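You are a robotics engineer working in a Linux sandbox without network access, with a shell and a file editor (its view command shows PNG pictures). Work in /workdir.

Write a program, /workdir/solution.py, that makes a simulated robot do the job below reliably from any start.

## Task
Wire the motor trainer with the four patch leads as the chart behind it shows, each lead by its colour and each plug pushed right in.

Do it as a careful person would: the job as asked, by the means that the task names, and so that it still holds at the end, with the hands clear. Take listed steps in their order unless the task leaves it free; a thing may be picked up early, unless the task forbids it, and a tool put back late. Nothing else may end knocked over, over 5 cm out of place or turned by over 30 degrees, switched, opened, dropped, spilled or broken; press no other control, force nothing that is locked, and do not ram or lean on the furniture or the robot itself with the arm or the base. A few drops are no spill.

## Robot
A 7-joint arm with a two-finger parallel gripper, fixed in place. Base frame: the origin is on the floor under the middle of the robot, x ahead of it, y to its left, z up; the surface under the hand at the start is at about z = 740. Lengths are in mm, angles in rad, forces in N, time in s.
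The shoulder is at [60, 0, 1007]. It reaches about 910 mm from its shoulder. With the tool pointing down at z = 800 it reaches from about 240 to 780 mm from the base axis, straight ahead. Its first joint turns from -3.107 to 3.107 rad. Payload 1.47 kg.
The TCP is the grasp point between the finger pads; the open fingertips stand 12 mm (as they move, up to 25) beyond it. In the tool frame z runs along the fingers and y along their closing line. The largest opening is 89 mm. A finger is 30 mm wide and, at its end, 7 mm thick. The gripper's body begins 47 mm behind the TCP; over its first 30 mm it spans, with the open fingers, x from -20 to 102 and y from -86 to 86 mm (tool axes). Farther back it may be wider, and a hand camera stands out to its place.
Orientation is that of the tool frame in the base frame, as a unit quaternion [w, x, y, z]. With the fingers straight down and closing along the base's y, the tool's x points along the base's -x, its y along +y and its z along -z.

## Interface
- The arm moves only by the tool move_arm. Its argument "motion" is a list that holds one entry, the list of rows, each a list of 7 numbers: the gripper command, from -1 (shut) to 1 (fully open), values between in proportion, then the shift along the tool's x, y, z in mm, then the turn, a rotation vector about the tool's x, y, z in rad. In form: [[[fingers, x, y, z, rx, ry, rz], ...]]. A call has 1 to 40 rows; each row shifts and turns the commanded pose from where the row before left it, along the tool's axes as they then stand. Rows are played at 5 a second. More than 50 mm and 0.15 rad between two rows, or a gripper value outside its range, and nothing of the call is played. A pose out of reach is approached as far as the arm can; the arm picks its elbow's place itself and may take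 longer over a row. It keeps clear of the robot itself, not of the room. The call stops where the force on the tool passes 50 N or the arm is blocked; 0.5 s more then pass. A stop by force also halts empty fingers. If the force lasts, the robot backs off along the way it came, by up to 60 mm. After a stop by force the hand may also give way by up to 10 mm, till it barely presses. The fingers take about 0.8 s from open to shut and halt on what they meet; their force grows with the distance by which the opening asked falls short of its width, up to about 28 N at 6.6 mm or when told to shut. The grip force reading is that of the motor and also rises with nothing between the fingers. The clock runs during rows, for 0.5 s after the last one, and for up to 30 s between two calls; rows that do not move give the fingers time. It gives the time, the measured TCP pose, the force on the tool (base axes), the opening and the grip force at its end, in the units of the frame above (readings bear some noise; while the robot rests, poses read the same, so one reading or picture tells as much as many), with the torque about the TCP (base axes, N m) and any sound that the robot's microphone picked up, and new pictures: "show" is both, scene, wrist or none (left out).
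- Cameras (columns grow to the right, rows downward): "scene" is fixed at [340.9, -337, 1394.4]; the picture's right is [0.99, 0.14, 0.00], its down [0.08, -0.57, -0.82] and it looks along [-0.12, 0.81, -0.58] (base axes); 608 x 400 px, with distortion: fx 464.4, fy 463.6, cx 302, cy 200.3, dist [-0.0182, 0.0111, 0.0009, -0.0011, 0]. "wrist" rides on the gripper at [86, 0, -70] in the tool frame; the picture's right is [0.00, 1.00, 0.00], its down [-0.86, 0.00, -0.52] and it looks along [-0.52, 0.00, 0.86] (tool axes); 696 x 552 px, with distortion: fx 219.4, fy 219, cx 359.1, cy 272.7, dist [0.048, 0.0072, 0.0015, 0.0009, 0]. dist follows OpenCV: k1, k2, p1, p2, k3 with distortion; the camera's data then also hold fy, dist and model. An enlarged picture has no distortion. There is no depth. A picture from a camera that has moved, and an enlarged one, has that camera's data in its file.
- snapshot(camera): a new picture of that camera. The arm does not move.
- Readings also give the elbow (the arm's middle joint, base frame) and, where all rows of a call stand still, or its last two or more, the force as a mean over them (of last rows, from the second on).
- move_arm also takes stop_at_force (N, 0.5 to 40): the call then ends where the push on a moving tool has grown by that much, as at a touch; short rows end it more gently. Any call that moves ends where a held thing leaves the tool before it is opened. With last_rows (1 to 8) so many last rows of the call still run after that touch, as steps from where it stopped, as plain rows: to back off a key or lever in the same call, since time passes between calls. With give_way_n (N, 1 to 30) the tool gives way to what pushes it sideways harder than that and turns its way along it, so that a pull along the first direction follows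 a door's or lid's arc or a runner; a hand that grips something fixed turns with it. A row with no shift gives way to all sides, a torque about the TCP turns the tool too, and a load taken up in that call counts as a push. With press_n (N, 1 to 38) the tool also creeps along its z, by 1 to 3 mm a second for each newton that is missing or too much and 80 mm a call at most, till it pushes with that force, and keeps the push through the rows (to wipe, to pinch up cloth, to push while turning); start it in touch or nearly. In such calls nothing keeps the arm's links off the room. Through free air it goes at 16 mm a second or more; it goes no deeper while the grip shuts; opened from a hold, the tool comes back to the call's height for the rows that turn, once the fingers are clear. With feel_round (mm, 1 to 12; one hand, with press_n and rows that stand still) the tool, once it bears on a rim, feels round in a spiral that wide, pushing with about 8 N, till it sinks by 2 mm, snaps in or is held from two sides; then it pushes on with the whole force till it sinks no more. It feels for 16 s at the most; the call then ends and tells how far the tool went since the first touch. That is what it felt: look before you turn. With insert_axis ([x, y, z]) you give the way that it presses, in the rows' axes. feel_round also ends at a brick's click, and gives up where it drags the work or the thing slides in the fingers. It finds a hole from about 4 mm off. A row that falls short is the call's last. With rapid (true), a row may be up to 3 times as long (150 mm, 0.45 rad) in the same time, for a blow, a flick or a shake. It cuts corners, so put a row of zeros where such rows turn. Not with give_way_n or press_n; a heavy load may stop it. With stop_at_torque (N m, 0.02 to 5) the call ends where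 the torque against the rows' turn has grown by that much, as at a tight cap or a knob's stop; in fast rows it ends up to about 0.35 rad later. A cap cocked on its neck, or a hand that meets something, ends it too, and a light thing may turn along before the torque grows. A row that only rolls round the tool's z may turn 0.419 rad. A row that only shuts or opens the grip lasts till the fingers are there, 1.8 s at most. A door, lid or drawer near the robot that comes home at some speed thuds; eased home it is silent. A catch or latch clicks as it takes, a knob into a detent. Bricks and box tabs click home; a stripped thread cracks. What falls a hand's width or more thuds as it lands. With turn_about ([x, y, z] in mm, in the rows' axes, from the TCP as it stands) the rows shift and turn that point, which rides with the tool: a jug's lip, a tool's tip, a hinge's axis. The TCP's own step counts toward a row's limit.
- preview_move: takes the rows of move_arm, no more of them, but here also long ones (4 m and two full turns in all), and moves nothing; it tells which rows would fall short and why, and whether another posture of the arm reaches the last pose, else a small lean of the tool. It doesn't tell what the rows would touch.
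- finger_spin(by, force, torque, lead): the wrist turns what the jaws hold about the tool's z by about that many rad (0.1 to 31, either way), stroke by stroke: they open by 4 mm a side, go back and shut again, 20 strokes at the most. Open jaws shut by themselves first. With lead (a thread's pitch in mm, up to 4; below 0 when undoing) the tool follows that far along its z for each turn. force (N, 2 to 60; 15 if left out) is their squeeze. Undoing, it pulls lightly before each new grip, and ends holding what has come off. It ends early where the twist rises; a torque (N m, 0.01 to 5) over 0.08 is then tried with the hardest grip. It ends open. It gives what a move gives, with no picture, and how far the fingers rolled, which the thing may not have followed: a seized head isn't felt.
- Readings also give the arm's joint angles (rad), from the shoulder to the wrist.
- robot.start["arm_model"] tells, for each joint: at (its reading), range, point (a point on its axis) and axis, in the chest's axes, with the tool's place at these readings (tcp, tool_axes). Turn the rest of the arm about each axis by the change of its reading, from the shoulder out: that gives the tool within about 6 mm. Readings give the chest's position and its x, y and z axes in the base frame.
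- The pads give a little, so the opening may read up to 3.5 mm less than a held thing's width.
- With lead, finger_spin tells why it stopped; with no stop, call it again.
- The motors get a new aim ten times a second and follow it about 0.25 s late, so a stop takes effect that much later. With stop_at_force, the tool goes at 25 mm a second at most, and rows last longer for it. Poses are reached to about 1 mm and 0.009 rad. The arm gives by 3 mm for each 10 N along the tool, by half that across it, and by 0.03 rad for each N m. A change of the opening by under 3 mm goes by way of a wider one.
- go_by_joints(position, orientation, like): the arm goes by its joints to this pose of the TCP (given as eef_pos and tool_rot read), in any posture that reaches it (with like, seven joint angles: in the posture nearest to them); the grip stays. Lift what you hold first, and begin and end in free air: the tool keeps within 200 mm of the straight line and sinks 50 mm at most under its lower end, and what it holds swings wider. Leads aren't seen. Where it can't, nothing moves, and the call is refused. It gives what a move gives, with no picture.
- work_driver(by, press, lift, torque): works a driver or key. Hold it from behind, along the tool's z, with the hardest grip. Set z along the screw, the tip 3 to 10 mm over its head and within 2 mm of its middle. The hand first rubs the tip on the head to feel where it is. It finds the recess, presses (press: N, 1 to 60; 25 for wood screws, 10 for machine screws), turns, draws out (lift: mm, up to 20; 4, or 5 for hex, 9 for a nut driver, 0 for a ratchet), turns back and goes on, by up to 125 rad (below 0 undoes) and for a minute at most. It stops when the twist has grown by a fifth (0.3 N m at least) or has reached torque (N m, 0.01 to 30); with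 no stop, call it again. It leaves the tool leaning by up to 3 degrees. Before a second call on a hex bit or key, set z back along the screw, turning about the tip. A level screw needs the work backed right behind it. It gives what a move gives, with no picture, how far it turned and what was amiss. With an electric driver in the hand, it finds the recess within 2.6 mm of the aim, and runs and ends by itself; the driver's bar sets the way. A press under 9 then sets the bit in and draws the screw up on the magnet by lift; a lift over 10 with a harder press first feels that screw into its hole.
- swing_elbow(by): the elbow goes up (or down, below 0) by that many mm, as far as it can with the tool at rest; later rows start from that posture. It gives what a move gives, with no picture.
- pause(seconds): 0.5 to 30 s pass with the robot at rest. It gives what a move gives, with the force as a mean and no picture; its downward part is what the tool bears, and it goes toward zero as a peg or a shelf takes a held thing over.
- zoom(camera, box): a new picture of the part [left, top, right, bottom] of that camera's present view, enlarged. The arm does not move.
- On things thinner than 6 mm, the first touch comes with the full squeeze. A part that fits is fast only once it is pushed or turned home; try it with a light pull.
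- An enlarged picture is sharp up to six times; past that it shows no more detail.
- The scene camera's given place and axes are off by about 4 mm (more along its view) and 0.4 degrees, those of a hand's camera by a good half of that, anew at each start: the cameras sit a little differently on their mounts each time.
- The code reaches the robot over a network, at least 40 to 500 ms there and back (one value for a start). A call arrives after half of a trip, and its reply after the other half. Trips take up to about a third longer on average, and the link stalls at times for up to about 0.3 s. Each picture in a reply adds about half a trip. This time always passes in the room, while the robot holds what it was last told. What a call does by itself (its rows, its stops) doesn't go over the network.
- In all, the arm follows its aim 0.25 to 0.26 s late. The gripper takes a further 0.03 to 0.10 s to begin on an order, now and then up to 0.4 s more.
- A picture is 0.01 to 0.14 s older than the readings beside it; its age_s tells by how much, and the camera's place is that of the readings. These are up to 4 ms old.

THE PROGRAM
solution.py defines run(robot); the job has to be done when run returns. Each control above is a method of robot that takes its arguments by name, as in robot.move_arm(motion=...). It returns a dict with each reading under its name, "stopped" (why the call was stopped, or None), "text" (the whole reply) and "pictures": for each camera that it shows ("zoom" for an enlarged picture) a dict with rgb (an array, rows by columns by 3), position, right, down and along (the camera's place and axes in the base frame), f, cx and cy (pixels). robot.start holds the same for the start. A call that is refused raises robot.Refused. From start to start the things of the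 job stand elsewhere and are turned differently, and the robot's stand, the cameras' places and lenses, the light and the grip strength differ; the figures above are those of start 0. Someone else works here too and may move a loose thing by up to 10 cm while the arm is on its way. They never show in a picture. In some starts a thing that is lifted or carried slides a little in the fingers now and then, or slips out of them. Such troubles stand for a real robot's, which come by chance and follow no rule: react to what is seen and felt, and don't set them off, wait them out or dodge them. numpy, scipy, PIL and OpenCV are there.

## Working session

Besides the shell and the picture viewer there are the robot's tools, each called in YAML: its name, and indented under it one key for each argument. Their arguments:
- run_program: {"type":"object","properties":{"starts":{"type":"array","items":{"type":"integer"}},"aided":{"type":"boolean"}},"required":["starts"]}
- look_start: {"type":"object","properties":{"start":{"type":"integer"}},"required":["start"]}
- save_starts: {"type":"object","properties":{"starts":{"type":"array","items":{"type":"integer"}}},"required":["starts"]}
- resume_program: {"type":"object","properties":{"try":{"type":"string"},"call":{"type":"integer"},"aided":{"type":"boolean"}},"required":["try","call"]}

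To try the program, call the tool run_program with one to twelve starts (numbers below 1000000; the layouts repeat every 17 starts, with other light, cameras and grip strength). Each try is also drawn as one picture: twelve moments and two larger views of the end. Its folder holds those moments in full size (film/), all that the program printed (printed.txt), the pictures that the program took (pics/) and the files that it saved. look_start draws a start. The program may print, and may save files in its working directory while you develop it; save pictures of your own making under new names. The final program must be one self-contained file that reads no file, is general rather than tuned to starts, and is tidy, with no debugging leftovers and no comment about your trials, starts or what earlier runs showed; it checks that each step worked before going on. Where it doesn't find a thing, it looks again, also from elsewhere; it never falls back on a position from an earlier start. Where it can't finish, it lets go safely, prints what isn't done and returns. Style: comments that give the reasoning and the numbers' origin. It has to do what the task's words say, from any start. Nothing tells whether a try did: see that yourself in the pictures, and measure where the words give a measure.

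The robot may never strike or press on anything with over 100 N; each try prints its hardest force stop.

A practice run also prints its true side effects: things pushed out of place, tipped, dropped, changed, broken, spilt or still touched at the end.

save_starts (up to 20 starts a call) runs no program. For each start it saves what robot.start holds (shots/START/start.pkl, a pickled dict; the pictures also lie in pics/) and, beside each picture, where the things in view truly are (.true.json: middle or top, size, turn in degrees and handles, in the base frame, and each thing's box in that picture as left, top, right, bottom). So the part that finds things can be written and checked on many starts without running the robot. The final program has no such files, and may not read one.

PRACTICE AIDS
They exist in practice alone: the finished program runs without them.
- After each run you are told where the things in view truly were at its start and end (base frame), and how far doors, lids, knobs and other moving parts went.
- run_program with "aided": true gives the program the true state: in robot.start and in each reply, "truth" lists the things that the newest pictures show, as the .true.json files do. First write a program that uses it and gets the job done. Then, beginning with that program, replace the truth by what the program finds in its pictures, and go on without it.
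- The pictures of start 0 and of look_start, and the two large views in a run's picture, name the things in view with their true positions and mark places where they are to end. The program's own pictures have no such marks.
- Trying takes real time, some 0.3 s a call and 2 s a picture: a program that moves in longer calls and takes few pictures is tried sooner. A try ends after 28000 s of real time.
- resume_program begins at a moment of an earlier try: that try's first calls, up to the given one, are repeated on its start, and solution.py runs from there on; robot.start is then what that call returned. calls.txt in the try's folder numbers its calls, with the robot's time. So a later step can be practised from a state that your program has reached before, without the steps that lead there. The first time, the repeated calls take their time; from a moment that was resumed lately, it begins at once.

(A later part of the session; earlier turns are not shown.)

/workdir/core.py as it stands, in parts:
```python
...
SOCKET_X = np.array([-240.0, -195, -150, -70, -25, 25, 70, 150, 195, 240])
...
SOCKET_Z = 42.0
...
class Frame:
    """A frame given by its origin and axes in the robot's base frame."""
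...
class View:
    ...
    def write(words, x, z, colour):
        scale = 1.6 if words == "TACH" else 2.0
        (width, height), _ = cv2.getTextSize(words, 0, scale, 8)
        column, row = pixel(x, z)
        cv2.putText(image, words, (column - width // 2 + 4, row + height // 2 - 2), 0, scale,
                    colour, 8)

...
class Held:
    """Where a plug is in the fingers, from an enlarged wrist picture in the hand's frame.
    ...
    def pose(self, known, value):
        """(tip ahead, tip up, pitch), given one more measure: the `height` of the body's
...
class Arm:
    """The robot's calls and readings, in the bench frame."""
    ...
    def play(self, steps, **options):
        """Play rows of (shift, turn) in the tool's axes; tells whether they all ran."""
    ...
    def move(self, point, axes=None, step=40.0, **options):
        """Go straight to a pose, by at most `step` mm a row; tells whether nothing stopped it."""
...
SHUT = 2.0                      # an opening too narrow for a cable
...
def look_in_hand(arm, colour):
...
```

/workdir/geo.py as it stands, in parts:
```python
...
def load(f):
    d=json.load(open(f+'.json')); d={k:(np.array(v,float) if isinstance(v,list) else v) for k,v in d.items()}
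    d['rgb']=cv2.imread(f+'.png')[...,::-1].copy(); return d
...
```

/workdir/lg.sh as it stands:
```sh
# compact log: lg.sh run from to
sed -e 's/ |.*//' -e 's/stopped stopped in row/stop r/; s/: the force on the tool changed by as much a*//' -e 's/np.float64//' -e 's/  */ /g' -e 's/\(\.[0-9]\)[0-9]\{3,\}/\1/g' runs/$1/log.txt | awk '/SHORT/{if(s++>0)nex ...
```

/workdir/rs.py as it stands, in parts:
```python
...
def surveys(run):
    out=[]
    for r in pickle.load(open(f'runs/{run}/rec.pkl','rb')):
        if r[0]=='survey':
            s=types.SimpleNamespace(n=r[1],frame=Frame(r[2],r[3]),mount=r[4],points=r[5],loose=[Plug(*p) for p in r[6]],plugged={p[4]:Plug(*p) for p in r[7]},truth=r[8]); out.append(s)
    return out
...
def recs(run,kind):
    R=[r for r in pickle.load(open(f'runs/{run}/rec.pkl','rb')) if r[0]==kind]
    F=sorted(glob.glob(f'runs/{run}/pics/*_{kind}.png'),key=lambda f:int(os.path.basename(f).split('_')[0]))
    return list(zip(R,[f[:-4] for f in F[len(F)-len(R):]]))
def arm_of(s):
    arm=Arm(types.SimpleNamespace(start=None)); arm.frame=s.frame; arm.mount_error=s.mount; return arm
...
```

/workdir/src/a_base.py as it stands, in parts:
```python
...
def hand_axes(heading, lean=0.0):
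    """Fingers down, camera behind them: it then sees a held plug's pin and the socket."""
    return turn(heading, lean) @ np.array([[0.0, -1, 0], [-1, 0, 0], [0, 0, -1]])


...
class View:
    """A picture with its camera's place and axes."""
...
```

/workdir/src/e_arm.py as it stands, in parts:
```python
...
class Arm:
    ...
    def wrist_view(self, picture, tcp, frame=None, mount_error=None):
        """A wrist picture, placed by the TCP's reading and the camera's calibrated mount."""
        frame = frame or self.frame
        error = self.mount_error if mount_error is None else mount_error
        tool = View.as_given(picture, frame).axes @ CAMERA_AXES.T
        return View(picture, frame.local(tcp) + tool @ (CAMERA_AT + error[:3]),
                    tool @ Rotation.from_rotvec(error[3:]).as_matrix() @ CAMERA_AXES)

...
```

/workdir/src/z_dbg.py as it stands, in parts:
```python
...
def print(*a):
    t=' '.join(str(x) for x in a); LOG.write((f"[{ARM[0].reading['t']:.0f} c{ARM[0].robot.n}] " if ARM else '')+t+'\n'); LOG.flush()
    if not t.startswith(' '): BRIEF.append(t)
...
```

```bash
cd /workdir; cat src/f_job.py src/z_dbg.py; cat build.sh f.sh
```

```text
# ---------------------------------------------------------------- handling a plug

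# TCP heights. The shut fingertips stand 25 mm beyond the TCP.
GRIP_Z = 26.5                   # tips 1.5 mm over the bench
CARRY_Z = 88.0                  # tips and a held plug pass over the plugged-in leads
HOVER_Z = 118.0                 # a plug under the fingers shows in front of their tips
LOOK_Z = 190.0                  # tips pass over the motor, which stands 135 mm high
GENTLE = 6.0                    # N: well over the noise, under the 9 N that pull a plug out
SHUT = 2.0                      # an opening too narrow for a cable


def grip_point(pose, z):
    return np.array([*beside(pose, 0, -GRIP_BACK), z])


def look_again(arm, plug, heading):
    """The plug as it lies now, seen from just above it: someone may have moved it."""
    view = arm.wrist_view(*arm.look(grip_point(pose_of(plug), HOVER_Z), heading))
    seen, fit = PlugFit([Overhead(view, WHOLE_BENCH)], plug.colour, plug.at).refine(
        np.array([*plug.at, plug.heading, plug.pitch]), free=(0, 1, 3))
    print('  again', np.round(seen.at - plug.at, 1), round(fit, 2)) #DBG
    if fit < 0.35 or np.linalg.norm(seen.at - plug.at) > 8:
        raise Trouble("the plug is no longer where it was")
    return seen if np.linalg.norm(seen.at - plug.at) > 2.5 and fit > 0.7 else plug


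def reach_down(arm, pose, top, z, opening, others):
    """Bring the open fingers to a pose, round a thing `top` mm high, and trap no cable.

    They go down shut, at the nearest place where no cable hangs, and then move over the
    thing and open. That eases hanging cables aside with the fingers' outsides.
    """
    offsets = np.stack(np.meshgrid(np.arange(-48, 49, 3), np.arange(-48, 49, 3)), -1).reshape(-1, 2)
    places = np.c_[beside(pose, *offsets.T), np.full(len(offsets), pose[2])]
    costs = (np.linalg.norm(offsets, axis=1) / 30 + 4 * shortfall(room(places, others[others[:, 2] > 11], opening=SHUT), 5)
             + 9 * (places[:, 1] > max(pose[1], -45 - 80 * abs(np.sin(pose[2])))))
    place, axes = places[costs.argmin()], hand_axes(pose[2])
    print('  down', offsets[costs.argmin()], round(costs.min(), 1), 'room', round(room(pose, others), 1), 'z', round(z, 1), 'open', round(opening)) #DBG
    over = GRIP_Z + top + 1
    arm.move(grip_point(place, CARRY_Z), axes)
    if not (arm.move(grip_point(place, over), axes, stop_at_force=GENTLE)
            and arm.move(grip_point(pose, over), axes, stop_at_force=GENTLE)):
        raise Trouble("the fingers met something on their way")
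    arm.grip(opening)
    arm.move(grip_point(pose, z), axes, step=3, stop_at_force=GENTLE)
    if arm.at[2] > z + 5:
        raise Trouble("something lies under the fingertips")


def pick(arm, plug, heading, others):
    """Lift a plug; returns how far its middle is below the TCP."""
    if plug.socket is None:
        plug = look_again(arm, plug, heading)
    pose = np.array([*plug.at[:2], heading])
    # A plug that lies askew to the hand needs a wider opening, and the pads then turn it.
    opening = OPENING + 38 * abs(np.sin(plug.heading - heading))
    height = PLUG_RADIUS if plug.at[2] < 7 else plug.at[2]
    # The fingertips stay over a cable that lies on the bench beside the plug.
    z = GRIP_Z + max(height - 7, 4 * (room(pose, others, opening=opening) < 1))
    reach_down(arm, pose, height + PLUG_RADIUS + 20 * abs(np.sin(plug.pitch)), z, opening, others)
    # The body is 12 mm across its flats and 16 across its corners.
    gap = arm.grip(0)
    print('  gap', gap, 'z', round(arm.at[2], 1)) #DBG
    if not 10 < gap < 17:
        raise Trouble("the fingers did not close on the plug")
    return arm.at[2] - height


def carry(arm, point, heading, lean=0.0):
    if not arm.move(point, hand_axes(heading, lean), stop_at_force=GENTLE):
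        raise Trouble("the lead is caught")
    if arm.reading["finger_gap"] < 10:
        raise Trouble("the plug slipped out")


def lower(arm, drop):
    """Lower a held plug until it lies on the bench, or on whatever is under it."""
    arm.move((*arm.at[:2], max(drop + PLUG_RADIUS + 0.5, GRIP_Z)), stop_at_force=GENTLE / 2)


def let_go(arm):
    arm.grip(max(arm.gap, OPENING))
    arm.move((*arm.at[:2], HOVER_Z), step=20)
    arm.gap = SHUT


def look_in_hand(arm, colour):
    wrist = arm.robot.start["pictures"]["wrist"]
    column, row = round(wrist["cx"]), round(wrist["cy"])
    picture = arm.robot.zoom(camera="wrist", box=[column - 98, row - 35, column + 98, row + 120])
    view = arm.wrist_view(picture["pictures"]["zoom"], arm.reading["eef_pos"])
    hand = arm.axes @ hand_axes(0).T
    return Held(View(view.picture, (view.at - arm.at) @ hand, hand.T @ view.axes), colour)


def plug_in(arm, colour, socket, drop):
    """Push the held plug into a socket until it clicks home."""
    hole = np.array([SOCKET_X[socket], 0, SOCKET_Z])
    carry(arm, (hole[0], -58, CARRY_Z), 0)
    carry(arm, hole + (0, -58, drop), 0)
    measure = ("height", -drop)
    for attempt in range(3):
        *tip, pitch = look_in_hand(arm, colour).pose(*measure)
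        print('  held', np.round(tip, 1), round(pitch, 2), measure) #DBG
        if not (-0.5 < pitch < 0.25 and 28 < tip[0] < 54):
            raise Trouble("the plug has slid too far in the fingers")
        # The hand leans so that the pin is level.
        lean = -pitch * (abs(pitch) > 0.04)
        axes, tip = hand_axes(0, lean), turn(0, lean) @ (0, *tip)
        carry(arm, hole - tip - (0, 8, 0), 0, lean)
        carry_ok = arm.move(hole - tip + (0, 24, 0), axes, step=2, stop_at_force=18)
        depth = arm.at[1] + tip[1]
        print('  push', np.round(arm.at + tip - hole, 1), np.round(arm.force), arm.reading.get("heard")) #DBG
        if depth > 12:
            arm.move(arm.at + (0, 0.1 * arm.force[1], 0))
            return
        measure = ("reach", (tip @ turn(0, lean))[1] - depth)
        carry(arm, arm.at - (0, 18, 0), 0, lean)
    raise Trouble("the pin did not find the hole")


def move_plug(arm, lead, end, spot):
    """Take a lead's plug to a spot on the bench or, with no spot, into its socket."""
    plug, pose = lead.plugs[end], lead.poses[end]
    heading = hand_heading(arm, pose, -1)
    other_way = abs(wrap(heading - plug.heading)) > 0.55
    if other_way:
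        heading = hand_heading(arm, pose, 1)
        spot = lead.spot_near(end, lead.goals[end] if spot is None else spot)
        spot = np.array([*spot[:2], hand_heading(arm, spot, 1)])
        arm.unwind(1)
    try:
        drop = pick(arm, plug, heading, lead.others)
        try:
            carry(arm, (*arm.at[:2], CARRY_Z), heading)
            if spot is None:
                plug_in(arm, lead.colour, lead.sockets[end], drop)
            else:
                carry(arm, grip_point(spot, CARRY_Z), spot[2])
                lower(arm, drop)
        except Trouble:
            if arm.reading["finger_gap"] > SHUT:
                spot = lead.spot_near(end, (arm.at[:2] + pose[:2]) / 2)
                if arm.move((*arm.at[:2], CARRY_Z), stop_at_force=GENTLE):
                    arm.move(grip_point(spot, CARRY_Z), hand_axes(hand_heading(arm, spot, 1 if other_way else -1)), stop_at_force=GENTLE)
                lower(arm, drop)
            raise
    finally:
        let_go(arm)
        if other_way:
            arm.unwind(-1)


# ---------------------------------------------------------------- the job

# Three staggered rows, so that cables of any direction are seen from different sides.
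LOOK_POINTS = np.array([(-230, -190), (-200, -5), (-80, -115), (0, -5), (80, -115), (200, -5), (230, -190)], float)


def look_round(arm, shift=(0, 0)):
    shots = []
    for point in (LOOK_POINTS if arm.at[0] < 0 else LOOK_POINTS[::-1]) + shift:
        while not arm.reaches(point):
            point[0] -= 10 * np.sign(point[0] - arm.shoulder[0])
            point[1] -= 5
        # Square to the face, as far as the last joint allows.
        shots.append(arm.look((*point, LOOK_Z), min(0, arm.bearing(point) + 0.2)))
    return shots


def get_ready(arm):
    scene = View.as_given(arm.robot.start["pictures"]["scene"], Frame())
    arm.frame = find_trainer(scene)
    arm.gap = SHUT
    arm.unwind(-1)
    chart = arm.look((0, -10, 330), 0, 0.95)
    shots = [arm.look((0, -185, LOOK_Z), 0), arm.look((90, -70, 125), -0.5, 0.4),
             arm.look((-130, -70, 125), 0, 0.4), arm.look((-190, -70, 125), -0.6)]
    round_shots = look_round(arm)
    arm.frame = find_trainer(View.as_given(shots[2][0], Frame()), arm.frame) or arm.frame
    if not calibrate(arm, shots + round_shots):
        raise Trouble("no calibration")
    return read_chart(arm.wrist_view(*chart)), round_shots


def run(robot):
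    arm = Arm(robot)
    wiring, shots = get_ready(arm)
    failures, begun = Failures(), None
    for _ in range(16):
        survey = Survey([Overhead(arm.wrist_view(*shot)) for shot in shots])
        leads = [Lead(arm, survey, colour, wiring[colour]) for colour in COLOURS if len(survey.plugs(colour)) == 2]
        leads = [lead for lead in leads if lead.free_ends]
        if not leads:
            break
        lead, end, spot = plan(survey, leads, begun, failures)
        begun = lead.colour
        try:
            move_plug(arm, lead, end, spot)
        except Trouble as trouble:
            print(f"{lead.colour} lead: {trouble}")
            failures.append(lead.plugs[end])
        shots = look_round(arm)


# ======== DEBUG HOOKS
import pickle, builtins, traceback
LOG=open('log.txt','w'); REC=[]; ARM=[]; BRIEF=[]
def print(*a):
    t=' '.join(str(x) for x in a); LOG.write((f"[{ARM[0].reading['t']:.0f} c{ARM[0].robot.n}] " if ARM else '')+t+'\n'); LOG.flush()
    if not t.startswith(' '): BRIEF.append(t)
class Spy:
    def __init__(s,r): s.r=r; s.start=r.start; s.Refused=r.Refused; s.n=0; s.truth=[]
    def __getattr__(s,k):
        def f(**kw):
            o=getattr(s.r,k)(**kw); s.n+=1
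            if any('out of reach' in q for q in o): print('SHORT',o['joint angles'])
            if o.get('stopped') and kw.get('stop_at_force',0)<10: print('  stopped',o['stopped'][:60],o.get('contact_force'))
            if o.get('heard') and o['heard']!='snap': print('  heard',o['heard'])
            if k=='zoom':
                a=ARM[0]; tr=None
                P=[t for t in o.get('truth',[]) if 'plug' in t['name']]
                if P:
                    t=min(P,key=lambda t:np.linalg.norm(a.frame.local(t['centre'])-a.at+20*UP)); tr=(a.frame.local(t['centre']),t)
                    print('  inhand',np.round(tr[0]-a.at,1),t.get('tilt'),'gap',a.reading['finger_gap'])
                REC.append(('zoom',s.n,a.at,a.axes,a.reading['eef_pos'],tr))
            if o.get('truth'): s.truth=getattr(s,'truth',[])[-6:]+[o['truth']]
            if 'wrist' in o.get('pictures',{}): REC.append(('wrist',s.n,o.get('eef_pos')))
            return o
        return f
_Arm=Arm
def Arm(r): a=_Arm(r); ARM.append(a); return a
_Survey=Survey
def Survey(*r):
    s=_Survey(*r); a=ARM[0]; a.last=len(s.plugged)
    REC.append(('survey',a.robot.n,a.frame.origin,a.frame.heading,a.mount_error,s.points,[tuple(p) for p in s.loose],[tuple(p) for p in s.plugged.values()],getattr(a.robot,'truth',None)))
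    print(' survey',sum(r[0]=='survey' for r in REC)-1,':',len(s.loose),'in',' '.join(f'{k}{p.colour[:3]}{p.at[1]+15:.1f}' for k,p in sorted(s.plugged.items())),'|',' '.join(f'{p.colour[:3]}{f:.2f}' for p,f in getattr(s,'dbg',[])))
    if len(s.loose)+len(s.plugged)!=8: BRIEF.append(f'SEEN {len(s.loose)}+{len(s.plugged)}')
    return s
_move_plug=move_plug
def move_plug(arm,lead,end,spot,*r):
    p=lead.plugs[end]; print(' MOVE',p.colour,np.round(p.at),round(p.heading,2),round(p.pitch,2),'->',lead.sockets[end] if spot is None else spot); BRIEF.append(p.colour[:3]+(f'{lead.sockets[end]}' if spot is None else '-p'))
    return _move_plug(arm,lead,end,spot,*r)
_run=run
def run(robot):
    try: _run(Spy(robot))
    except Exception: print(traceback.format_exc()[-700:])
    pickle.dump(REC,open('rec.pkl','wb')); builtins.print('; '.join(BRIEF)[-900:],'END',getattr(ARM[0],'last',0))
cat src/a_base.py src/b_trainer.py src/c_leads.py src/d_*.py src/e_arm.py src/f_*.py 2>/dev/null > core.py
cat core.py src/z_dbg.py > solution.py
f () 
{ 
    sh lg.sh $1 $2 $3 | sed 's/again [^;]*; //; s/; down \[0 0\] 0.0//; s/ open 21//; s/ (.height., ([^)]*))//g'
}
```

```bash
cd /workdir; ls runs | tail -20; ls runs/010_start18; sed -n 250,275p runs/010_start18/calls.txt | cut -c1-330; grep -n "c25[0-9]\|c26[0-9]\|c27[0-5]" runs/010_start18/log.txt | cut -c1-200 | head -40
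```

```text
006_start16
006_start3
007_start1
007_start11
007_start14
007_start16
007_start3
007_start4
007_start7
007_start9
008_start1
008_start9
009_start1
009_start9
010_start17
010_start18
010_start19
010_start22
010_start23
010_start26
calls.txt
film
film.png
log.txt
pics
printed.txt
rec.pkl
solution.py
250 592.5 s move_arm
251 594.9 s move_arm
252 597.2 s move_arm
253 599.5 s move_arm
254 601.6 s move_arm
255 603.7 s move_arm
256 606.0 s move_arm
257 608.3 s move_arm
258 615.5 s move_arm
259 622.0 s go_by_joints
260 640.4 s move_arm
261 641.7 s move_arm
262 643.1 s move_arm
263 644.4 s move_arm
264 645.7 s move_arm
265 646.8 s move_arm
266 647.9 s move_arm
267 649.0 s move_arm
268 650.3 s move_arm
269 651.4 s move_arm
270 653.0 s move_arm
271 654.3 s move_arm
272 655.5 s move_arm
273 656.9 s move_arm
274 658.0 s move_arm
275 659.1 s move_arm
88:[592 c250] black lead: something lies under the fingertips
89:[608 c257]  survey 13 : 3 in 2bla1.5 5yel-1.2 6blu0.6 7blu0.6 8yel-0.9 | red0.98 red0.97 red0.97 red0.94 red0.97 red0.99 bla0.96 bla0.96
90:[608 c257]  MOVE red [-5.3000000e+01  5.7952992e+07  6.0000000e+00] 2.26 -1.72 -> 1
91:[622 c260] SHORT [0.979, 1.136, -0.841, 0.353, 0.756, 1.756, 2.695]
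92:[640 c261] SHORT [0.986, 1.129, -0.836, 0.374, 0.747, 1.747, 2.69]
93:[642 c262] SHORT [0.972, 1.136, -0.813, 0.349, 0.733, 1.751, 2.697]
94:[643 c263] SHORT [0.972, 1.136, -0.815, 0.349, 0.733, 1.751, 2.697]
95:[644 c264] SHORT [0.976, 1.133, -0.813, 0.358, 0.73, 1.745, 2.695]
96:[646 c265] SHORT [0.976, 1.133, -0.813, 0.358, 0.73, 1.745, 2.695]
97:[647 c266] SHORT [0.976, 1.133, -0.813, 0.358, 0.73, 1.745, 2.695]
98:[648 c267] SHORT [0.976, 1.133, -0.813, 0.358, 0.73, 1.745, 2.695]
99:[649 c268] SHORT [0.995, 1.103, -0.768, 0.419, 0.681, 1.717, 2.686]
100:[650 c269] SHORT [0.977, 1.117, -0.759, 0.382, 0.681, 1.73, 2.697]
101:[651 c270] SHORT [0.972, 1.101, -0.675, 0.398, 0.6, 1.712, 2.705]
102:[653 c271] SHORT [0.981, 1.073, -0.621, 0.452, 0.543, 1.684, 2.704]
103:[654 c272] SHORT [0.97, 1.086, -0.614, 0.424, 0.541, 1.693, 2.71]
104:[656 c273] SHORT [0.949, 1.052, -0.454, 0.464, 0.396, 1.66, 2.726]
105:[657 c274] SHORT [0.941, 1.072, -0.449, 0.429, 0.394, 1.674, 2.733]
106:[658 c275] SHORT [0.941, 1.072, -0.449, 0.429, 0.394, 1.672, 2.733]
```

```bash
cd /workdir; cat lg.sh; cat rs.py sv.py; . ./f.sh; f 010_start17 0 5 | cut -c1-900
```

```text
# compact log: lg.sh run from to
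sed -e 's/ |.*//' -e 's/stopped stopped in row/stop r/; s/: the force on the tool changed by as much a*//' -e 's/np.float64//' -e 's/  */ /g' -e 's/\(\.[0-9]\)[0-9]\{3,\}/\1/g' runs/$1/log.txt | awk '/SHORT/{if(s++>0)next} !/SHORT/{s=0} {if($0!~/survey/){sub(/^\[[0-9]* c[0-9]*\] /,"");printf "; %s",$0}else printf "\n%s",$0}' | sed -n "$((${2:-0}+2)),$((${3:-99}+2))p"; echo
# draw the surveys of a run: rs.py run [first last]
import sys
from dev import *
def surveys(run):
    out=[]
    for r in pickle.load(open(f'runs/{run}/rec.pkl','rb')):
        if r[0]=='survey':
            s=types.SimpleNamespace(n=r[1],frame=Frame(r[2],r[3]),mount=r[4],points=r[5],loose=[Plug(*p) for p in r[6]],plugged={p[4]:Plug(*p) for p in r[7]},truth=r[8]); out.append(s)
    return out
import glob,geo
def recs(run,kind):
    R=[r for r in pickle.load(open(f'runs/{run}/rec.pkl','rb')) if r[0]==kind]
    F=sorted(glob.glob(f'runs/{run}/pics/*_{kind}.png'),key=lambda f:int(os.path.basename(f).split('_')[0]))
    return list(zip(R,[f[:-4] for f in F[len(F)-len(R):]]))
def arm_of(s):
    arm=Arm(types.SimpleNamespace(start=None)); arm.frame=s.frame; arm.mount_error=s.mount; return arm
def views_of(run,s,k=7):
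    return [arm_of(s).wrist_view(geo.load(f),r[2]) for r,f in [q for q in recs(run,'wrist') if q[0][1]<=s.n][-k:]]
if __name__=='__main__':
    S=surveys(sys.argv[1]); idx=list(range(len(S))) if len(sys.argv)<3 else [int(a) for a in sys.argv[2:]]
    ims=[]
    for i in idx:
        im=np.ascontiguousarray(draw_survey(S[i])[10:380,70:730]); cv2.putText(im,f'{i} c{S[i].n}',(5,360),0,0.8,(0,120,0),2); im[:,-1]=0; im[-1]=0; ims.append(im)
    while len(ims)%3: ims.append(ims[0]*0)
    cv2.imwrite('tmp/m.png',cv2.resize(np.vstack([np.hstack(ims[i:i+3]) for i in range(0,len(ims),3)])[...,::-1],None,fx=.62,fy=.62,interpolation=cv2.INTER_AREA))
import sys
from rs import *
ims=[]
for a in sys.argv[1:]:
    run,idx=a.split(':'); S=surveys(run)
    for i in map(int,idx.split(',')):
        im=np.ascontiguousarray(draw_survey(S[i])[20:370,70:730]); cv2.putText(im,f'{run[9:]}:{i}',(5,340),0,0.8,(0,120,0),2); im[:,-1]=0; im[-1]=0; ims.append(im)
while len(ims)%3: ims.append(ims[0]*0)
cv2.imwrite('tmp/m.png',cv2.resize(np.vstack([np.hstack(ims[i:i+3]) for i in range(0,len(ims),3)])[...,::-1],None,fx=.6,fy=.6,interpolation=cv2.INTER_AREA))
[40 c14] survey 0 : 8 in ; MOVE black [-184. -110. 5.] 0.46 -0.02 -> 2 room 99.0 z 26.5; gap 12.0 z 26.1; inhand [ 0.4 7.7 -20.9] 90 gap 12.0; held [ 38.4 -19.1] 0.03; push [-1.1 1.4 -0.6] [ 1. -1. 2.] None; inhand [ 0.1 7.5 -20.1] 91 gap 12.0; held [ 37. -18.1] 0.02 ('reach', (37.0)); push [-0.2 16.1 2.1] [ 0. -2. 0.] snap
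[107 c41] survey 1 : 7 in 2bla0.4; MOVE black [-99. -57. 5.] 0.21 -0.03 -> 4; SHORT [3.065, -0.977, -1.614, 1.997, -1.028, 1.302, -2.267] room 40.6 z 26.5; SHORT [3.06, -0.976, -1.616, 2.0, -1.033, 1.292, -2.26]; black lead: something lies under the fingertips; SHORT [3.058, -1.038, -1.6, 2.021, -1.101, 1.3, -2.203]
[136 c56] survey 2 : 8 in ; MOVE black [-150. -14. 44.] 0.02 0.06 -> 2 room 99.0 z 63.6 open 22; gap 11.8 z 64.5; stop r 1 [0.9, -0.4, 0.8]; stop r 1 [0.1, -0.8, -0.8]; stop r 1 [0.0, -0.1, 0.5]; black lead: the lead is caught
[179 c75] survey 3 : 7 in 2bla0.0; MOVE black [-99. -57. 5.] 0.21 -0.02 -> 4 room 41.2 z 26.5; gap 12.2 z 26.4; inhand [ 0.1 7.6 -20.6] 90 gap 12.2; held [ 38.5 -19.8] 0.02; push [ 0. 17.2 0.7] [-1. -1. 1.] snap
[236 c98] survey 4 : 6 in 2bla0.2 4bla1.3; MOVE red [ 65. -87. 5.] 0.06 -0.02 -> [ 40. -75. 0.] room 7.9 z 26.5; gap 11.9 z 26.4
[284 c117] survey 5 : 6 in 2bla0.0 4bla1.0; MOVE red [-25. -92. 5.] 0.02 -0.04 -> [-180. -107. 0.5]; down [12 -9] 0.5 room -12.5 z 30.5; gap 12.2 z 31.1
```

```bash
cd /workdir; cat tmp/t5.py; cat dev.py | head -60; python - <<'E'
import pickle,glob,numpy as np
for f in sorted(glob.glob('runs/0[01][079]*/rec.pkl')):
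    try:
        R=[r for r in pickle.load(open(f,'rb')) if r[0]=='survey']
        print(f,np.round(R[0][2]),round(R[0][3]+np.pi/2,2))
    except Exception as e: pass
E
ls shots
```

```text
import sys; sys.path.insert(0,'.')
from rs import *
ims=[]
for run in sys.argv[1:]:
    S=surveys(run); arm=arm_of(S[0])
    for r,f in recs(run,'zoom'):
        if r[5] is None: continue
        v=arm.wrist_view(geo.load(f),r[4]); H=r[3]@hand_axes(0).T
        v=View(v.picture,(v.at-r[2])@H,H.T@v.axes); c=r[5][1]['name'].split()[0]
        tr=(r[5][0]-r[2])@H
        h=Held(v,c); p=h.pose('height',tr[2]); print(c,np.round(tr,1),r[5][1]['tilt'],np.round([p[0]-30.5*np.cos(p[2])-tr[1],np.degrees(p[2])],1),np.degrees(h.sights).round(1))
        ims+=[h.dbg[0],np.dstack([h.dbg[1]]*3).astype(np.uint8)*255]
cv2.imwrite('tmp/m.png',cv2.resize(np.hstack(ims)[...,::-1],None,fx=.6,fy=.4,interpolation=cv2.INTER_AREA))
from core import *
import pickle,time,types,os
def loadrun(run,verbose=False):
    o,h,out=pickle.load(open(f'runs/{run}/data.pkl','rb'))
    arm=Arm(types.SimpleNamespace(start=out[0])); arm.frame=Frame(o,h)
    shots=[(r['pictures']['wrist'],r['eef_pos']) for r in out]
    cf=f'tmp/{run}.cal'
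    if os.path.exists(cf) and not verbose:
        o,h,arm.mount_error,ok=pickle.load(open(cf,'rb')); arm.frame=Frame(o,h)
    else:
        f0=arm.frame
        fs=[find_trainer(View.as_given(s[0],Frame()),arm.frame) for s in shots]
        arm.frame=next((f for f in fs[::-1] if f),arm.frame)
        ok=calibrate(arm,shots)
        if verbose: print(run,ok,np.round(arm.frame.origin,1),round(np.degrees(arm.frame.heading),2),np.round(arm.mount_error[:3],1),np.round(arm.mount_error[3:],4),'scene',np.round(arm.frame.local(f0.origin)),[None if f is None else tuple(np.round(arm.frame.local(f.origin))[:2].astype(int).tolist()) for f in fs])
        pickle.dump((arm.frame.origin,arm.frame.heading,arm.mount_error,ok),open(cf,'wb'))
    T={}
    for r in out:
        for t in r['truth']: T[(t['name'],tuple(t['centre']))]=t
    return arm,shots,list(T.values()),ok
RUNS=[f'007_start{i}' for i in (1,3,4,7,9,11,14,16)]
PAL=np.array([(255,40,40),(0,0,0),(230,200,0),(40,80,255)],float)
def draw_over(o):
    return (o.bare[...,None]*np.array([230,230,230])+o.leads@PAL+(1-o.bare-o.leads.sum(-1))[...,None]*np.array([120,160,120]))[::-1].clip(0,255).astype(np.uint8)
def draw_survey(s,sc=1):
    im=np.full((330+90,800,3),235,np.uint8)
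    for i,c in enumerate(COLOURS):
        for x,y,z in s.points[c].astype(int):
            im[90-y-1:90-y+1,x+400:x+402]=PAL[i]; im[86-z:88-z,x+400:x+402]=PAL[i]
    im[89]=128
    for x in SOCKET_X: cv2.circle(im,(int(x+400),92),3,(0,150,0),-1)
    for p in s.loose+list(s.plugged.values()):
        A=turn(p.heading,p.pitch); q=p.at+np.array([(-6,-15,0),(-6,15,0),(0,15,0),(0,33,0),(0,15,0),(6,15,0),(6,-15,0)])@A.T
        cv2.polylines(im,[np.c_[q[:,0]+400,90-q[:,1]].round().astype(np.int32)],True,(0,200,0),1)
    return im
def true_plugs(frame,T):
    out=[]
    for t in T:
        if 'plug' in t['name']:
            h=wrap(np.radians(t['yaw'])-frame.heading); out.append((t['name'],frame.local(t['centre'])-2.5*forward(h),h,t.get('tilt')))
    return out
runs/009_start1/rec.pkl [427. 476. 740.] 0.79
runs/009_start9/rec.pkl [356. 547. 740.] 0.79
runs/010_start17/rec.pkl [356. 476. 740.] 0.79
runs/010_start18/rec.pkl [426. 476. 741.] 0.79
runs/010_start19/rec.pkl [426. 547. 740.] 0.79
runs/010_start22/rec.pkl [462. 511. 741.] 0.79
runs/010_start23/rec.pkl [426. 546. 740.] 0.78
runs/010_start26/rec.pkl [356. 547. 740.] 0.79
0
1
10
11
12
13
14
15
16
2
3
4
5
6
7
8
9
```

```bash
cd /workdir; cat > tmp/t7.py <<'E'
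import sys; sys.path.insert(0,'.')
from rs import *
D=[]
for run in sys.argv[1:]:
    S=surveys(run); arm=arm_of(S[0])
    for r,f in recs(run,'zoom'):
        if r[5] is None: continue
        v=arm.wrist_view(geo.load(f),r[4]); H=r[3]@hand_axes(0).T
        v=View(v.picture,(v.at-r[2])@H,H.T@v.axes); c=r[5][1]['name'].split()[0]
        tr=(r[5][0]-r[2])@H
        try: h=Held(v,c)
        except Trouble: continue
        t=r[5][1]['tilt']
        res=[]
        for p in (np.radians(t-90),):
            cos,sin=np.cos(p),np.sin(p)
            m=tr[1:]+(np.array([h.FRONT_EDGE,h.NECK])-(2.5,0))@[[cos,sin],[-sin,cos]]
            a,u=(m-h.camera).T; res=125*(np.arctan2(-u,a)-h.sights)
        print(run[9:],c[:3],np.round(tr,1),t,np.round(res,1),end=' | ' if len(D)%2==0 else '\n'); D.append(res)
E
python tmp/t7.py 010_start17 010_start18 010_start19 010_start22 010_start23 010_start26; python - <<'E'
import json,glob
for s in range(17):
    T=json.load(open(glob.glob(f'/workdir/shots/{s}/pics/*scene.true.json')[0]))
    T=T if isinstance(T,list) else T.get('things',T)
    print(s,[(t['name'][:9],t.get('yaw')) for t in T if 'driver' in t['name'] or 'trainer' in t['name']][:1],end='')
E
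```

```text
17 bla [  0.4   7.8 -20.9] 90 [0.9 0.2] | 17 bla [  0.1   7.5 -20.1] 91 [0.5 0.1]
17 bla [  0.1   7.5 -20.6] 90 [0.6 0.3] | 17 red [  0.1   9.1 -20.8] 91 [ 0.2 -0.8]
17 yel [  0.4  11.5 -20.6] 90 [ 0.3 -0.5] | 17 yel [  0.4   8.  -19.9] 90 [ 0.3 -0.1]
17 blu [  0.3   9.9 -21. ] 90 [ 0.4 -0.2] | 17 blu [  0.4  10.3 -25.2] 90 [0.7 0.9]
18 yel [  0.1   8.  -22. ] 90 [0.7 0.4] | 18 yel [  0.1   8.1 -20.8] 92 [1.1 0.9]
18 blu [ -0.1   6.4 -20. ] 90 [0.4 0.5] | 18 blu [ -0.    6.7 -20.4] 89 [0.6 0.3]
18 bla [  0.7   7.2 -22.1] 92 [1.1 0.9] | 19 bla [ -0.1   7.4 -19. ] 89 [-0.4 -1.2]
19 bla [ -0.1   8.1 -20.2] 89 [-0.4 -1.1] | 19 blu [ -0.2   8.3 -19. ] 90 [-0.2 -0.7]
19 blu [  0.5   8.3 -19.3] 90 [-0.4 -0.5] | 19 red [ -0.    8.6 -18.3] 81 [ 0.4 -1.7]
19 red [ -0.    8.9 -17.9] 85 [-0.6 -0.9] | 19 red [ -0.    9.5 -24.2] 90 [0.3 0.5]
19 yel [  0.1  10.8 -19.8] 90 [-0.1 -0.8] | 19 yel [ -0.6  10.5 -20. ] 90 [ 0.3 -0.7]
19 yel [  0.3   9.1 -20. ] 90 [-0.3 -0.8] | 22 red [ -0.3   8.  -21.3] 89 [1.1 0.6]
22 blu [ -0.1   7.4 -21.8] 94 [0.3 0.9] | 22 blu [ -0.1   6.9 -22.2] 90 [1.2 1.3]
22 yel [  0.2   8.1 -20.8] 91 [0.6 0.2] | 22 yel [  0.3   8.9 -25.3] 90 [0.7 1.2]
23 red [  0.3   7.7 -19.3] 89 [ 0.2 -0.3] | 23 red [  0.2   8.6 -20.7] 90 [0.6 0.1]
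23 blu [ -0.2   8.5 -20.7] 90 [ 0.1 -0.1] | 23 blu [  0.5   8.4 -21.1] 90 [0.1 0. ]
23 yel [  0.3   8.1 -20.9] 90 [0.7 0.6] | 23 yel [  0.8   9.4 -20.8] 89 [ 0.6 -0.4]
26 bla [ -0.    7.3 -20.1] 91 [1.  0.2] | 26 bla [  0.5   8.4 -21.7] 90 [ 0.8 -3.8]
26 bla [ -0.2   8.7 -21.4] 78 [ 2.9 -6.4] | 26 bla [  0.2   8.6 -21.9] 82 [ 1.6 -3.8]
26 bla [  0.5   7.9 -19.5] 90 [-0.1 -4.7] | 26 bla [ -0.1   7.  -20.7] 78 [ 2.5 -5.1]
26 bla [ -0.2   8.  -20.2] 86 [ 0.7 -4.2] | 26 bla [ -0.6   7.4 -20.4] 90 [ 0.1 -0.7]
26 bla [  0.5   7.2 -21.1] 90 [ 0.8 -2.9] | 26 bla [ -0.5   7.1 -20.5] 78 [ 1.8 -8.5]
26 bla [  0.    7.1 -20.2] 90 [ 0.1 -2.7] | 26 bla [ -0.2   7.3 -20.5] 84 [ 0.8 -5.5]
26 bla [  0.4   6.9 -20.6] 78 [ 2.  -8.5] | 26 bla [  0.5   8.  -21. ] 90 [ 0.7 -3.4]
26 bla [ -0.5   7.8 -21. ] 79 [ 3.4 -4.8] | 26 bla [  0.2   8.  -20.8] 82 [ 1.4 -3.6]
26 blu [  0.    5.7 -19.9] 90 [0.4 0.3] | 26 blu [ -0.6   8.3 -20.9] 90 [-0.2 -0.5]
26 blu [  0.1   8.4 -21.8] 90 [0.4 0.1] | 26 red [ -0.5   5.9 -20.7] 90 [ 0.3 -0.7]
26 red [  0.2  17.5 -25.2] 85 [0.2 0.5] | 0 []1 []2 []3 []4 []5 []6 []7 []8 []9 []10 []11 []12 []13 []14 []15 []16 []
```

```bash
cd /workdir; cat > tmp/t8.py <<'E'
import sys; sys.path.insert(0,'.')
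from rs import *
ims=[]
for a in sys.argv[1:]:
    run,i=a.split(':'); r,f=recs(run,'zoom')[int(i)]
    im=cv2.imread(f+'.png'); h,w=im.shape[:2]; ims.append(cv2.resize(im[:,w//2-w//4:w//2+w//4],(348,552),interpolation=cv2.INTER_AREA)); print(im.shape)
cv2.imwrite('tmp/m.png',(255*(np.hstack(ims)/255)**0.7).astype(np.uint8))
E
python tmp/t8.py 010_start26:0 010_start26:1 010_start26:4 010_start23:0
```

```text
(549, 696, 3)
(549, 696, 3)
(549, 696, 3)
(549, 696, 3)
```

View /workdir/tmp/m.png

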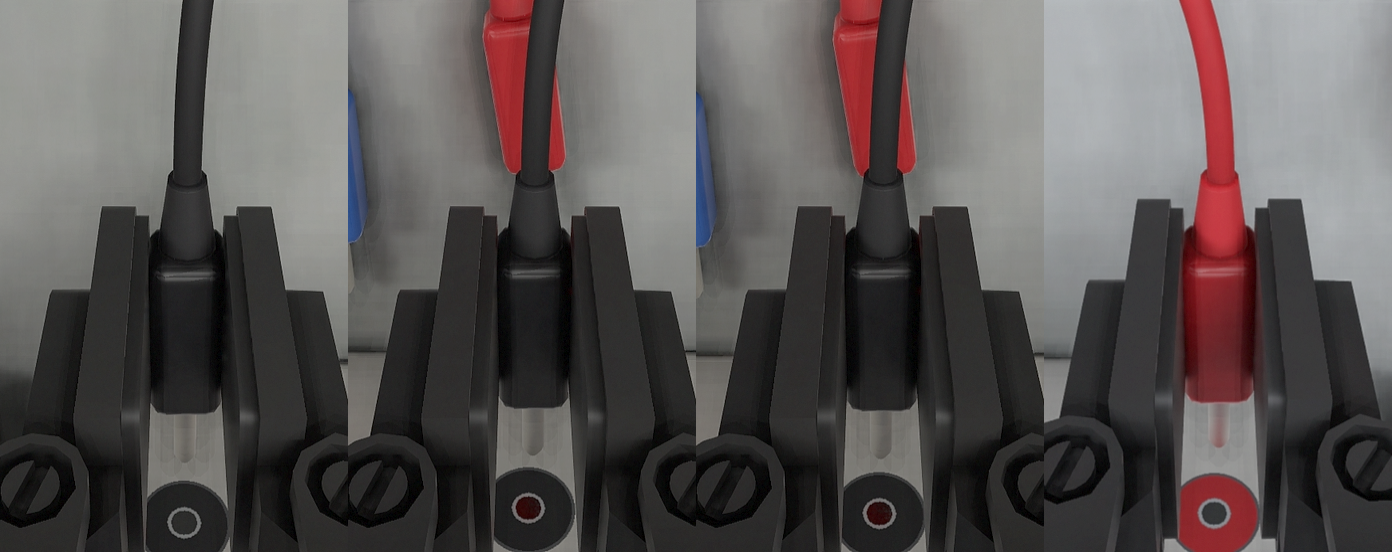

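```bash
cd /workdir; grep -n "inhand" runs/010_start17/log.txt | head -3; cat > mkres.py <<'E'
# mkres.py RUN body.py : solution.py = core + hooks + a run() that starts from RUN's calibration
import sys,pickle,os
run,body=sys.argv[1:3]
os.system('sh build.sh')
r=[r for r in pickle.load(open(f'runs/{run}/rec.pkl','rb')) if r[0]=='survey'][0]
cal=f"""
def resumed(arm):
    arm.frame=Frame({r[2].tolist()},{float(r[3])}); arm.mount_error=np.array({r[4].tolist()}); arm.gap=SHUT
    if 'wrist' not in arm.robot.start['pictures']: arm.robot.start['pictures']['wrist']=arm.robot.r.snapshot(camera='wrist')['pictures']['wrist']
    return arm
"""
open('solution.py','w').write(open('core.py').read()+cal+open(body).read()+open('src/z_dbg.py').read())
E
cat > tmp/b1.py <<'E'
def run(robot):
    arm=resumed(Arm(robot)); arm.gap=0
    hole=np.array([SOCKET_X[2],0,SOCKET_Z]); axes=hand_axes(0)
    for off in [(3.2,0,0),(0,0,3.5),(-2.5,0,-3)]:
        *tip,pitch=look_in_hand(arm,'black').pose('height',-20.5); tip=np.array([0,tip[0],-20.5])
        arm.move(hole-tip-(0,6,0)+off,axes); arm.move(hole-tip-(0,4,0)+off,axes)
        print('pre',np.round(arm.at+tip-hole,1))
        arm.move(hole-tip+(0,24,0)+off,axes,step=2,stop_at_force=3)
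        print('touch',np.round(arm.at+tip-hole,1),np.round(arm.force))
        t=arm.reading['t']
        arm.play([np.zeros(6)]*3,press_n=20,feel_round=6,insert_axis=[-1,0,0])
        print('feel',round(arm.reading['t']-t),np.round(arm.at+tip-hole,1),np.round(arm.force),arm.reading['stopped'],arm.reading.get('heard'))
        print(' ',arm.reading['text'])
        arm.move(arm.at-(0,26,0),step=5)
    look_in_hand(arm,'black')
E
python mkres.py 010_start17 tmp/b1.py
```

```text
6:[70 c25]   inhand [  0.4   7.7 -20.9] 90 gap 12.0
9:[77 c29]   inhand [  0.1   7.5 -20.1] 91 gap 12.0
39:[207 c86]   inhand [  0.1   7.6 -20.6] 90 gap 12.2
```

resume_program:
  try: "010_start17"
  call: 24
  aided: true

```text
start 17: the program ran to its end; ended at 112 s after 20 calls; force stops 0; side effects: patch black a is still touched; picture: runs/011_start17/film.png
truly, at the start (base frame, mm): red patch lead middle [241.0, 324.0, 744.0]; red patch plug middle [275.0, 430.0, 746.0], turned -42.0 degrees; red patch plug middle [342.0, 370.0, 746.0], turned -42.0 degrees; black patch lead middle [159.0, 420.0, 743.0]; black patch plug middle [148.0, 530.0, 746.0], turned -18.0 degrees; black patch plug middle [233.0, 502.0, 746.0], turned -18.0 degrees; yellow patch lead middle [427.0, 168.0, 743.0]; yellow patch plug middle [398.0, 275.0, 746.0], turned -9.0 degrees; yellow patch plug middle [487.0, 261.0, 746.0], turned -9.0 degrees; blue patch lead middle [281.0, 317.0, 743.0]; blue patch plug middle [314.0, 423.0, 746.0], turned -42.0 degrees; blue patch plug middle [382.0, 363.0, 746.0], turned -42.0 degrees; wiring chart middle [504.0, 628.0, 915.0], turned -46.0 degrees; servo carton middle [559.0, 132.0, 750.0], turned -41.0 degrees; jumper wire carton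 middle [626.0, 199.0, 748.0], turned -48.0 degrees; pocket multimeter middle [488.0, 61.0, 748.0], turned 43.0 degrees
truly, at the end (base frame, mm): red patch lead middle [241.0, 324.0, 744.0]; red patch plug middle [275.0, 430.0, 746.0], turned -42.0 degrees; red patch plug middle [342.0, 370.0, 746.0], turned -42.0 degrees; black patch lead middle [169.0, 459.0, 756.0]; black patch plug middle [223.0, 554.0, 782.0], turned -45.0 degrees; black patch plug middle [252.0, 509.0, 746.0], turned -32.0 degrees; yellow patch lead middle [427.0, 168.0, 743.0]; yellow patch plug middle [398.0, 275.0, 746.0], turned -9.0 degrees; yellow patch plug middle [487.0, 261.0, 746.0], turned -9.0 degrees; blue patch lead middle [281.0, 317.0, 743.0]; blue patch plug middle [314.0, 423.0, 746.0], turned -42.0 degrees; blue patch plug middle [382.0, 363.0, 746.0], turned -42.0 degrees; blue fuse middle [28.0, 694.0, 762.0], turned -45.0 degrees; terminal plug middle [77.0, 743.0, 765.0], turned -45.0 degrees; wiring chart middle [504.0, 628.0, 915.0], turned -46.0 degrees; processor module middle [-48.0, 670.0, 761.0], turned -45.0 degrees
truly, parts that move: brown kit box inner wall turns from 90 (shut) to 0 (open) degrees: -0 at the start, -0 to -0 on the way, -0 at the end
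pre [ 3.9 -3.6 -0.7]; touch [ 3.5  0.5 -2.1] [ 0. -1.  0.]; feel 6 [ 0.2 18.4  0.6] [ 0. -8.  1.] stopped in row 3: it sank and bears again, or is held from two sides; the commanded pose is now the measured one snap; pre [-0.1 -4.4  3.5]; touch [-0.4  0.8  2.8] [-1. -0. -0.]; feel 5 [-0.1 18.7  0.5] [ 1. -8.  1.] stopped in row 3: it sank and bears again, or is held from two sides; the commanded pose is now the measured one snap; pre [-3.5 -3.8 -3.3]; touch [-4.   0.6 -3.1] [-0. -0.  0.]; feel 9 [-0.  18.7  0.1] [ 0. -8.  1.] stopped in row 3: it sank and bears again, or is held from two sides; the commanded pose is now the measured one snap END 0
```

```bash
cd /workdir; cut -c1-900 runs/$(ls runs | tail -1)/log.txt
```

```text
[70 c1]   inhand [  0.6   7.7 -19.9] 90 gap 12.0
[74 c3] pre [ 3.9 -3.6 -0.7]
[74 c4]   stopped stopped in row 5: the force on the tool changed by as much a [-0.2, -0.6, 0.2]
[75 c4] touch [ 3.5  0.5 -2.1] [ 0. -1.  0.]
[75 c5]   stopped stopped in row 3: it sank and bears again, or is held from t [-0.9, -1.6, -0.1]
[82 c5] feel 6 [ 0.2 18.4  0.6] [ 0. -8.  1.] stopped in row 3: it sank and bears again, or is held from two sides; the commanded pose is now the measured one snap
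[82 c5]   t: 81.6
eef_pos: [235.2, 567.3, 803.5]
tool_rot: [-0.022, -0.384, 0.923, -0.004]
contact_force: [-0.9, -1.6, -0.1]
mean force: [-5.56, -6.02, 0.88]
torque: [0.06, -0.07, -0.03]
finger_gap: 12.0
grasp_force: 27.6
joint angles: [0.635, 0.815, 0.81, 1.613, -0.625, 1.033, -2.299]
elbow: [229.2, 171.7, 1181.8]
joints allow a turn about the tool's z of: [6.283, -0.873]
the tool went since the first touch: [10.7, 14.1, 3.3]
chest position: [0.0, 0.0, 1006.8]
chest axes: [[1.0, 0.0, 0.0], [0.0, 1.0, 0.0], [0.0, 0.0, 1.0]]
heard: snap
stopped in row 3: it sank and bears again, or is held from two sides; the commanded pose is now the measured one
[82 c6]   heard pop
[84 c7]   inhand [ -0.4   6.2 -20.4] 88 gap 12.0
[87 c9] pre [-0.1 -4.4  3.5]
[87 c10]   stopped stopped in row 5: the force on the tool changed by as much a [-0.7, 0.5, -0.4]
[89 c10] touch [-0.4  0.8  2.8] [-1. -0. -0.]
[89 c11]   stopped stopped in row 3: it sank and bears again, or is held from t [-1.0, -1.1, -0.1]
[94 c11] feel 5 [-0.1 18.7  0.5] [ 1. -8.  1.] stopped in row 3: it sank and bears again, or is held from two sides; the commanded pose is now the measured one snap
[94 c11]   t: 93.7
eef_pos: [235.2, 567.7, 803.4]
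tool_rot: [-0.022, -0.384, 0.923, -0.016]
contact_force: [-1.0, -1.1, -0.1]
mean force: [-5.36, -6.17, 0.95]
torque: [0.04, -0.03, -0.01]
finger_gap: 12.0
grasp_force: 27.9
joint angles: [0.658, 0.824, 0.799, 1.585, -0.627, 1.068, -2.293]
elbow: [228.4, 176.7, 1177.4]
joints allow a turn about the tool's z of: [6.109, -0.873]
the tool went since the first touch: [12.4, 12.7, -1.8]
chest position: [0.0, 0.0, 1006.8]
chest axes: [[1.0, 0.0, 0.0], [0.0, 1.0, 0.0], [0.0, 0.0, 1.0]]
heard: snap
stopped in row 3: it sank and bears again, or is held from two sides; the commanded pose is now the measured one
[94 c12]   heard pop
[96 c13]   inhand [ -0.1   6.3 -20.6] 88 gap 12.0
[99 c15] pre [-3.5 -3.8 -3.3]
[99 c16]   stopped stopped in row 5: the force on the tool changed by as much a [-0.6, 0.0, 0.2]
[101 c16] touch [-4.   0.6 -3.1] [-0. -0.  0.]
[101 c17]   stopped stopped in row 3: it sank and bears again, or is held from t [-0.5, -0.8, -0.1]
[109 c17] feel 9 [-0.  18.7  0.1] [ 0. -8.  1.] stopped in row 3: it sank and bears again, or is held from two sides; the commanded pose is now the measured one snap
[109 c17]   t: 109.4
eef_pos: [235.2, 567.6, 803.0]
tool_rot: [-0.018, -0.384, 0.923, -0.008]
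contact_force: [-0.5, -0.8, -0.1]
mean force: [-5.51, -5.8, 1.19]
torque: [0.04, -0.03, -0.01]
finger_gap: 12.0
grasp_force: 28.3
joint angles: [0.644, 0.813, 0.803, 1.611, -0.63, 1.037, -2.292]
elbow: [227.9, 174.0, 1182.4]
joints allow a turn about the tool's z of: [6.283, -0.873]
the tool went since the first touch: [15.5, 9.6, 3.2]
chest position: [0.0, 0.0, 1006.8]
chest axes: [[1.0, 0.0, 0.0], [0.0, 1.0, 0.0], [0.0, 0.0, 1.0]]
heard: snap
stopped in row 3: it sank and bears again, or is held from two sides; the commanded pose is now the measured one
[109 c18]   heard pop
[112 c19]   inhand [  0.4   7.1 -20.3] 89 gap 12.0
```

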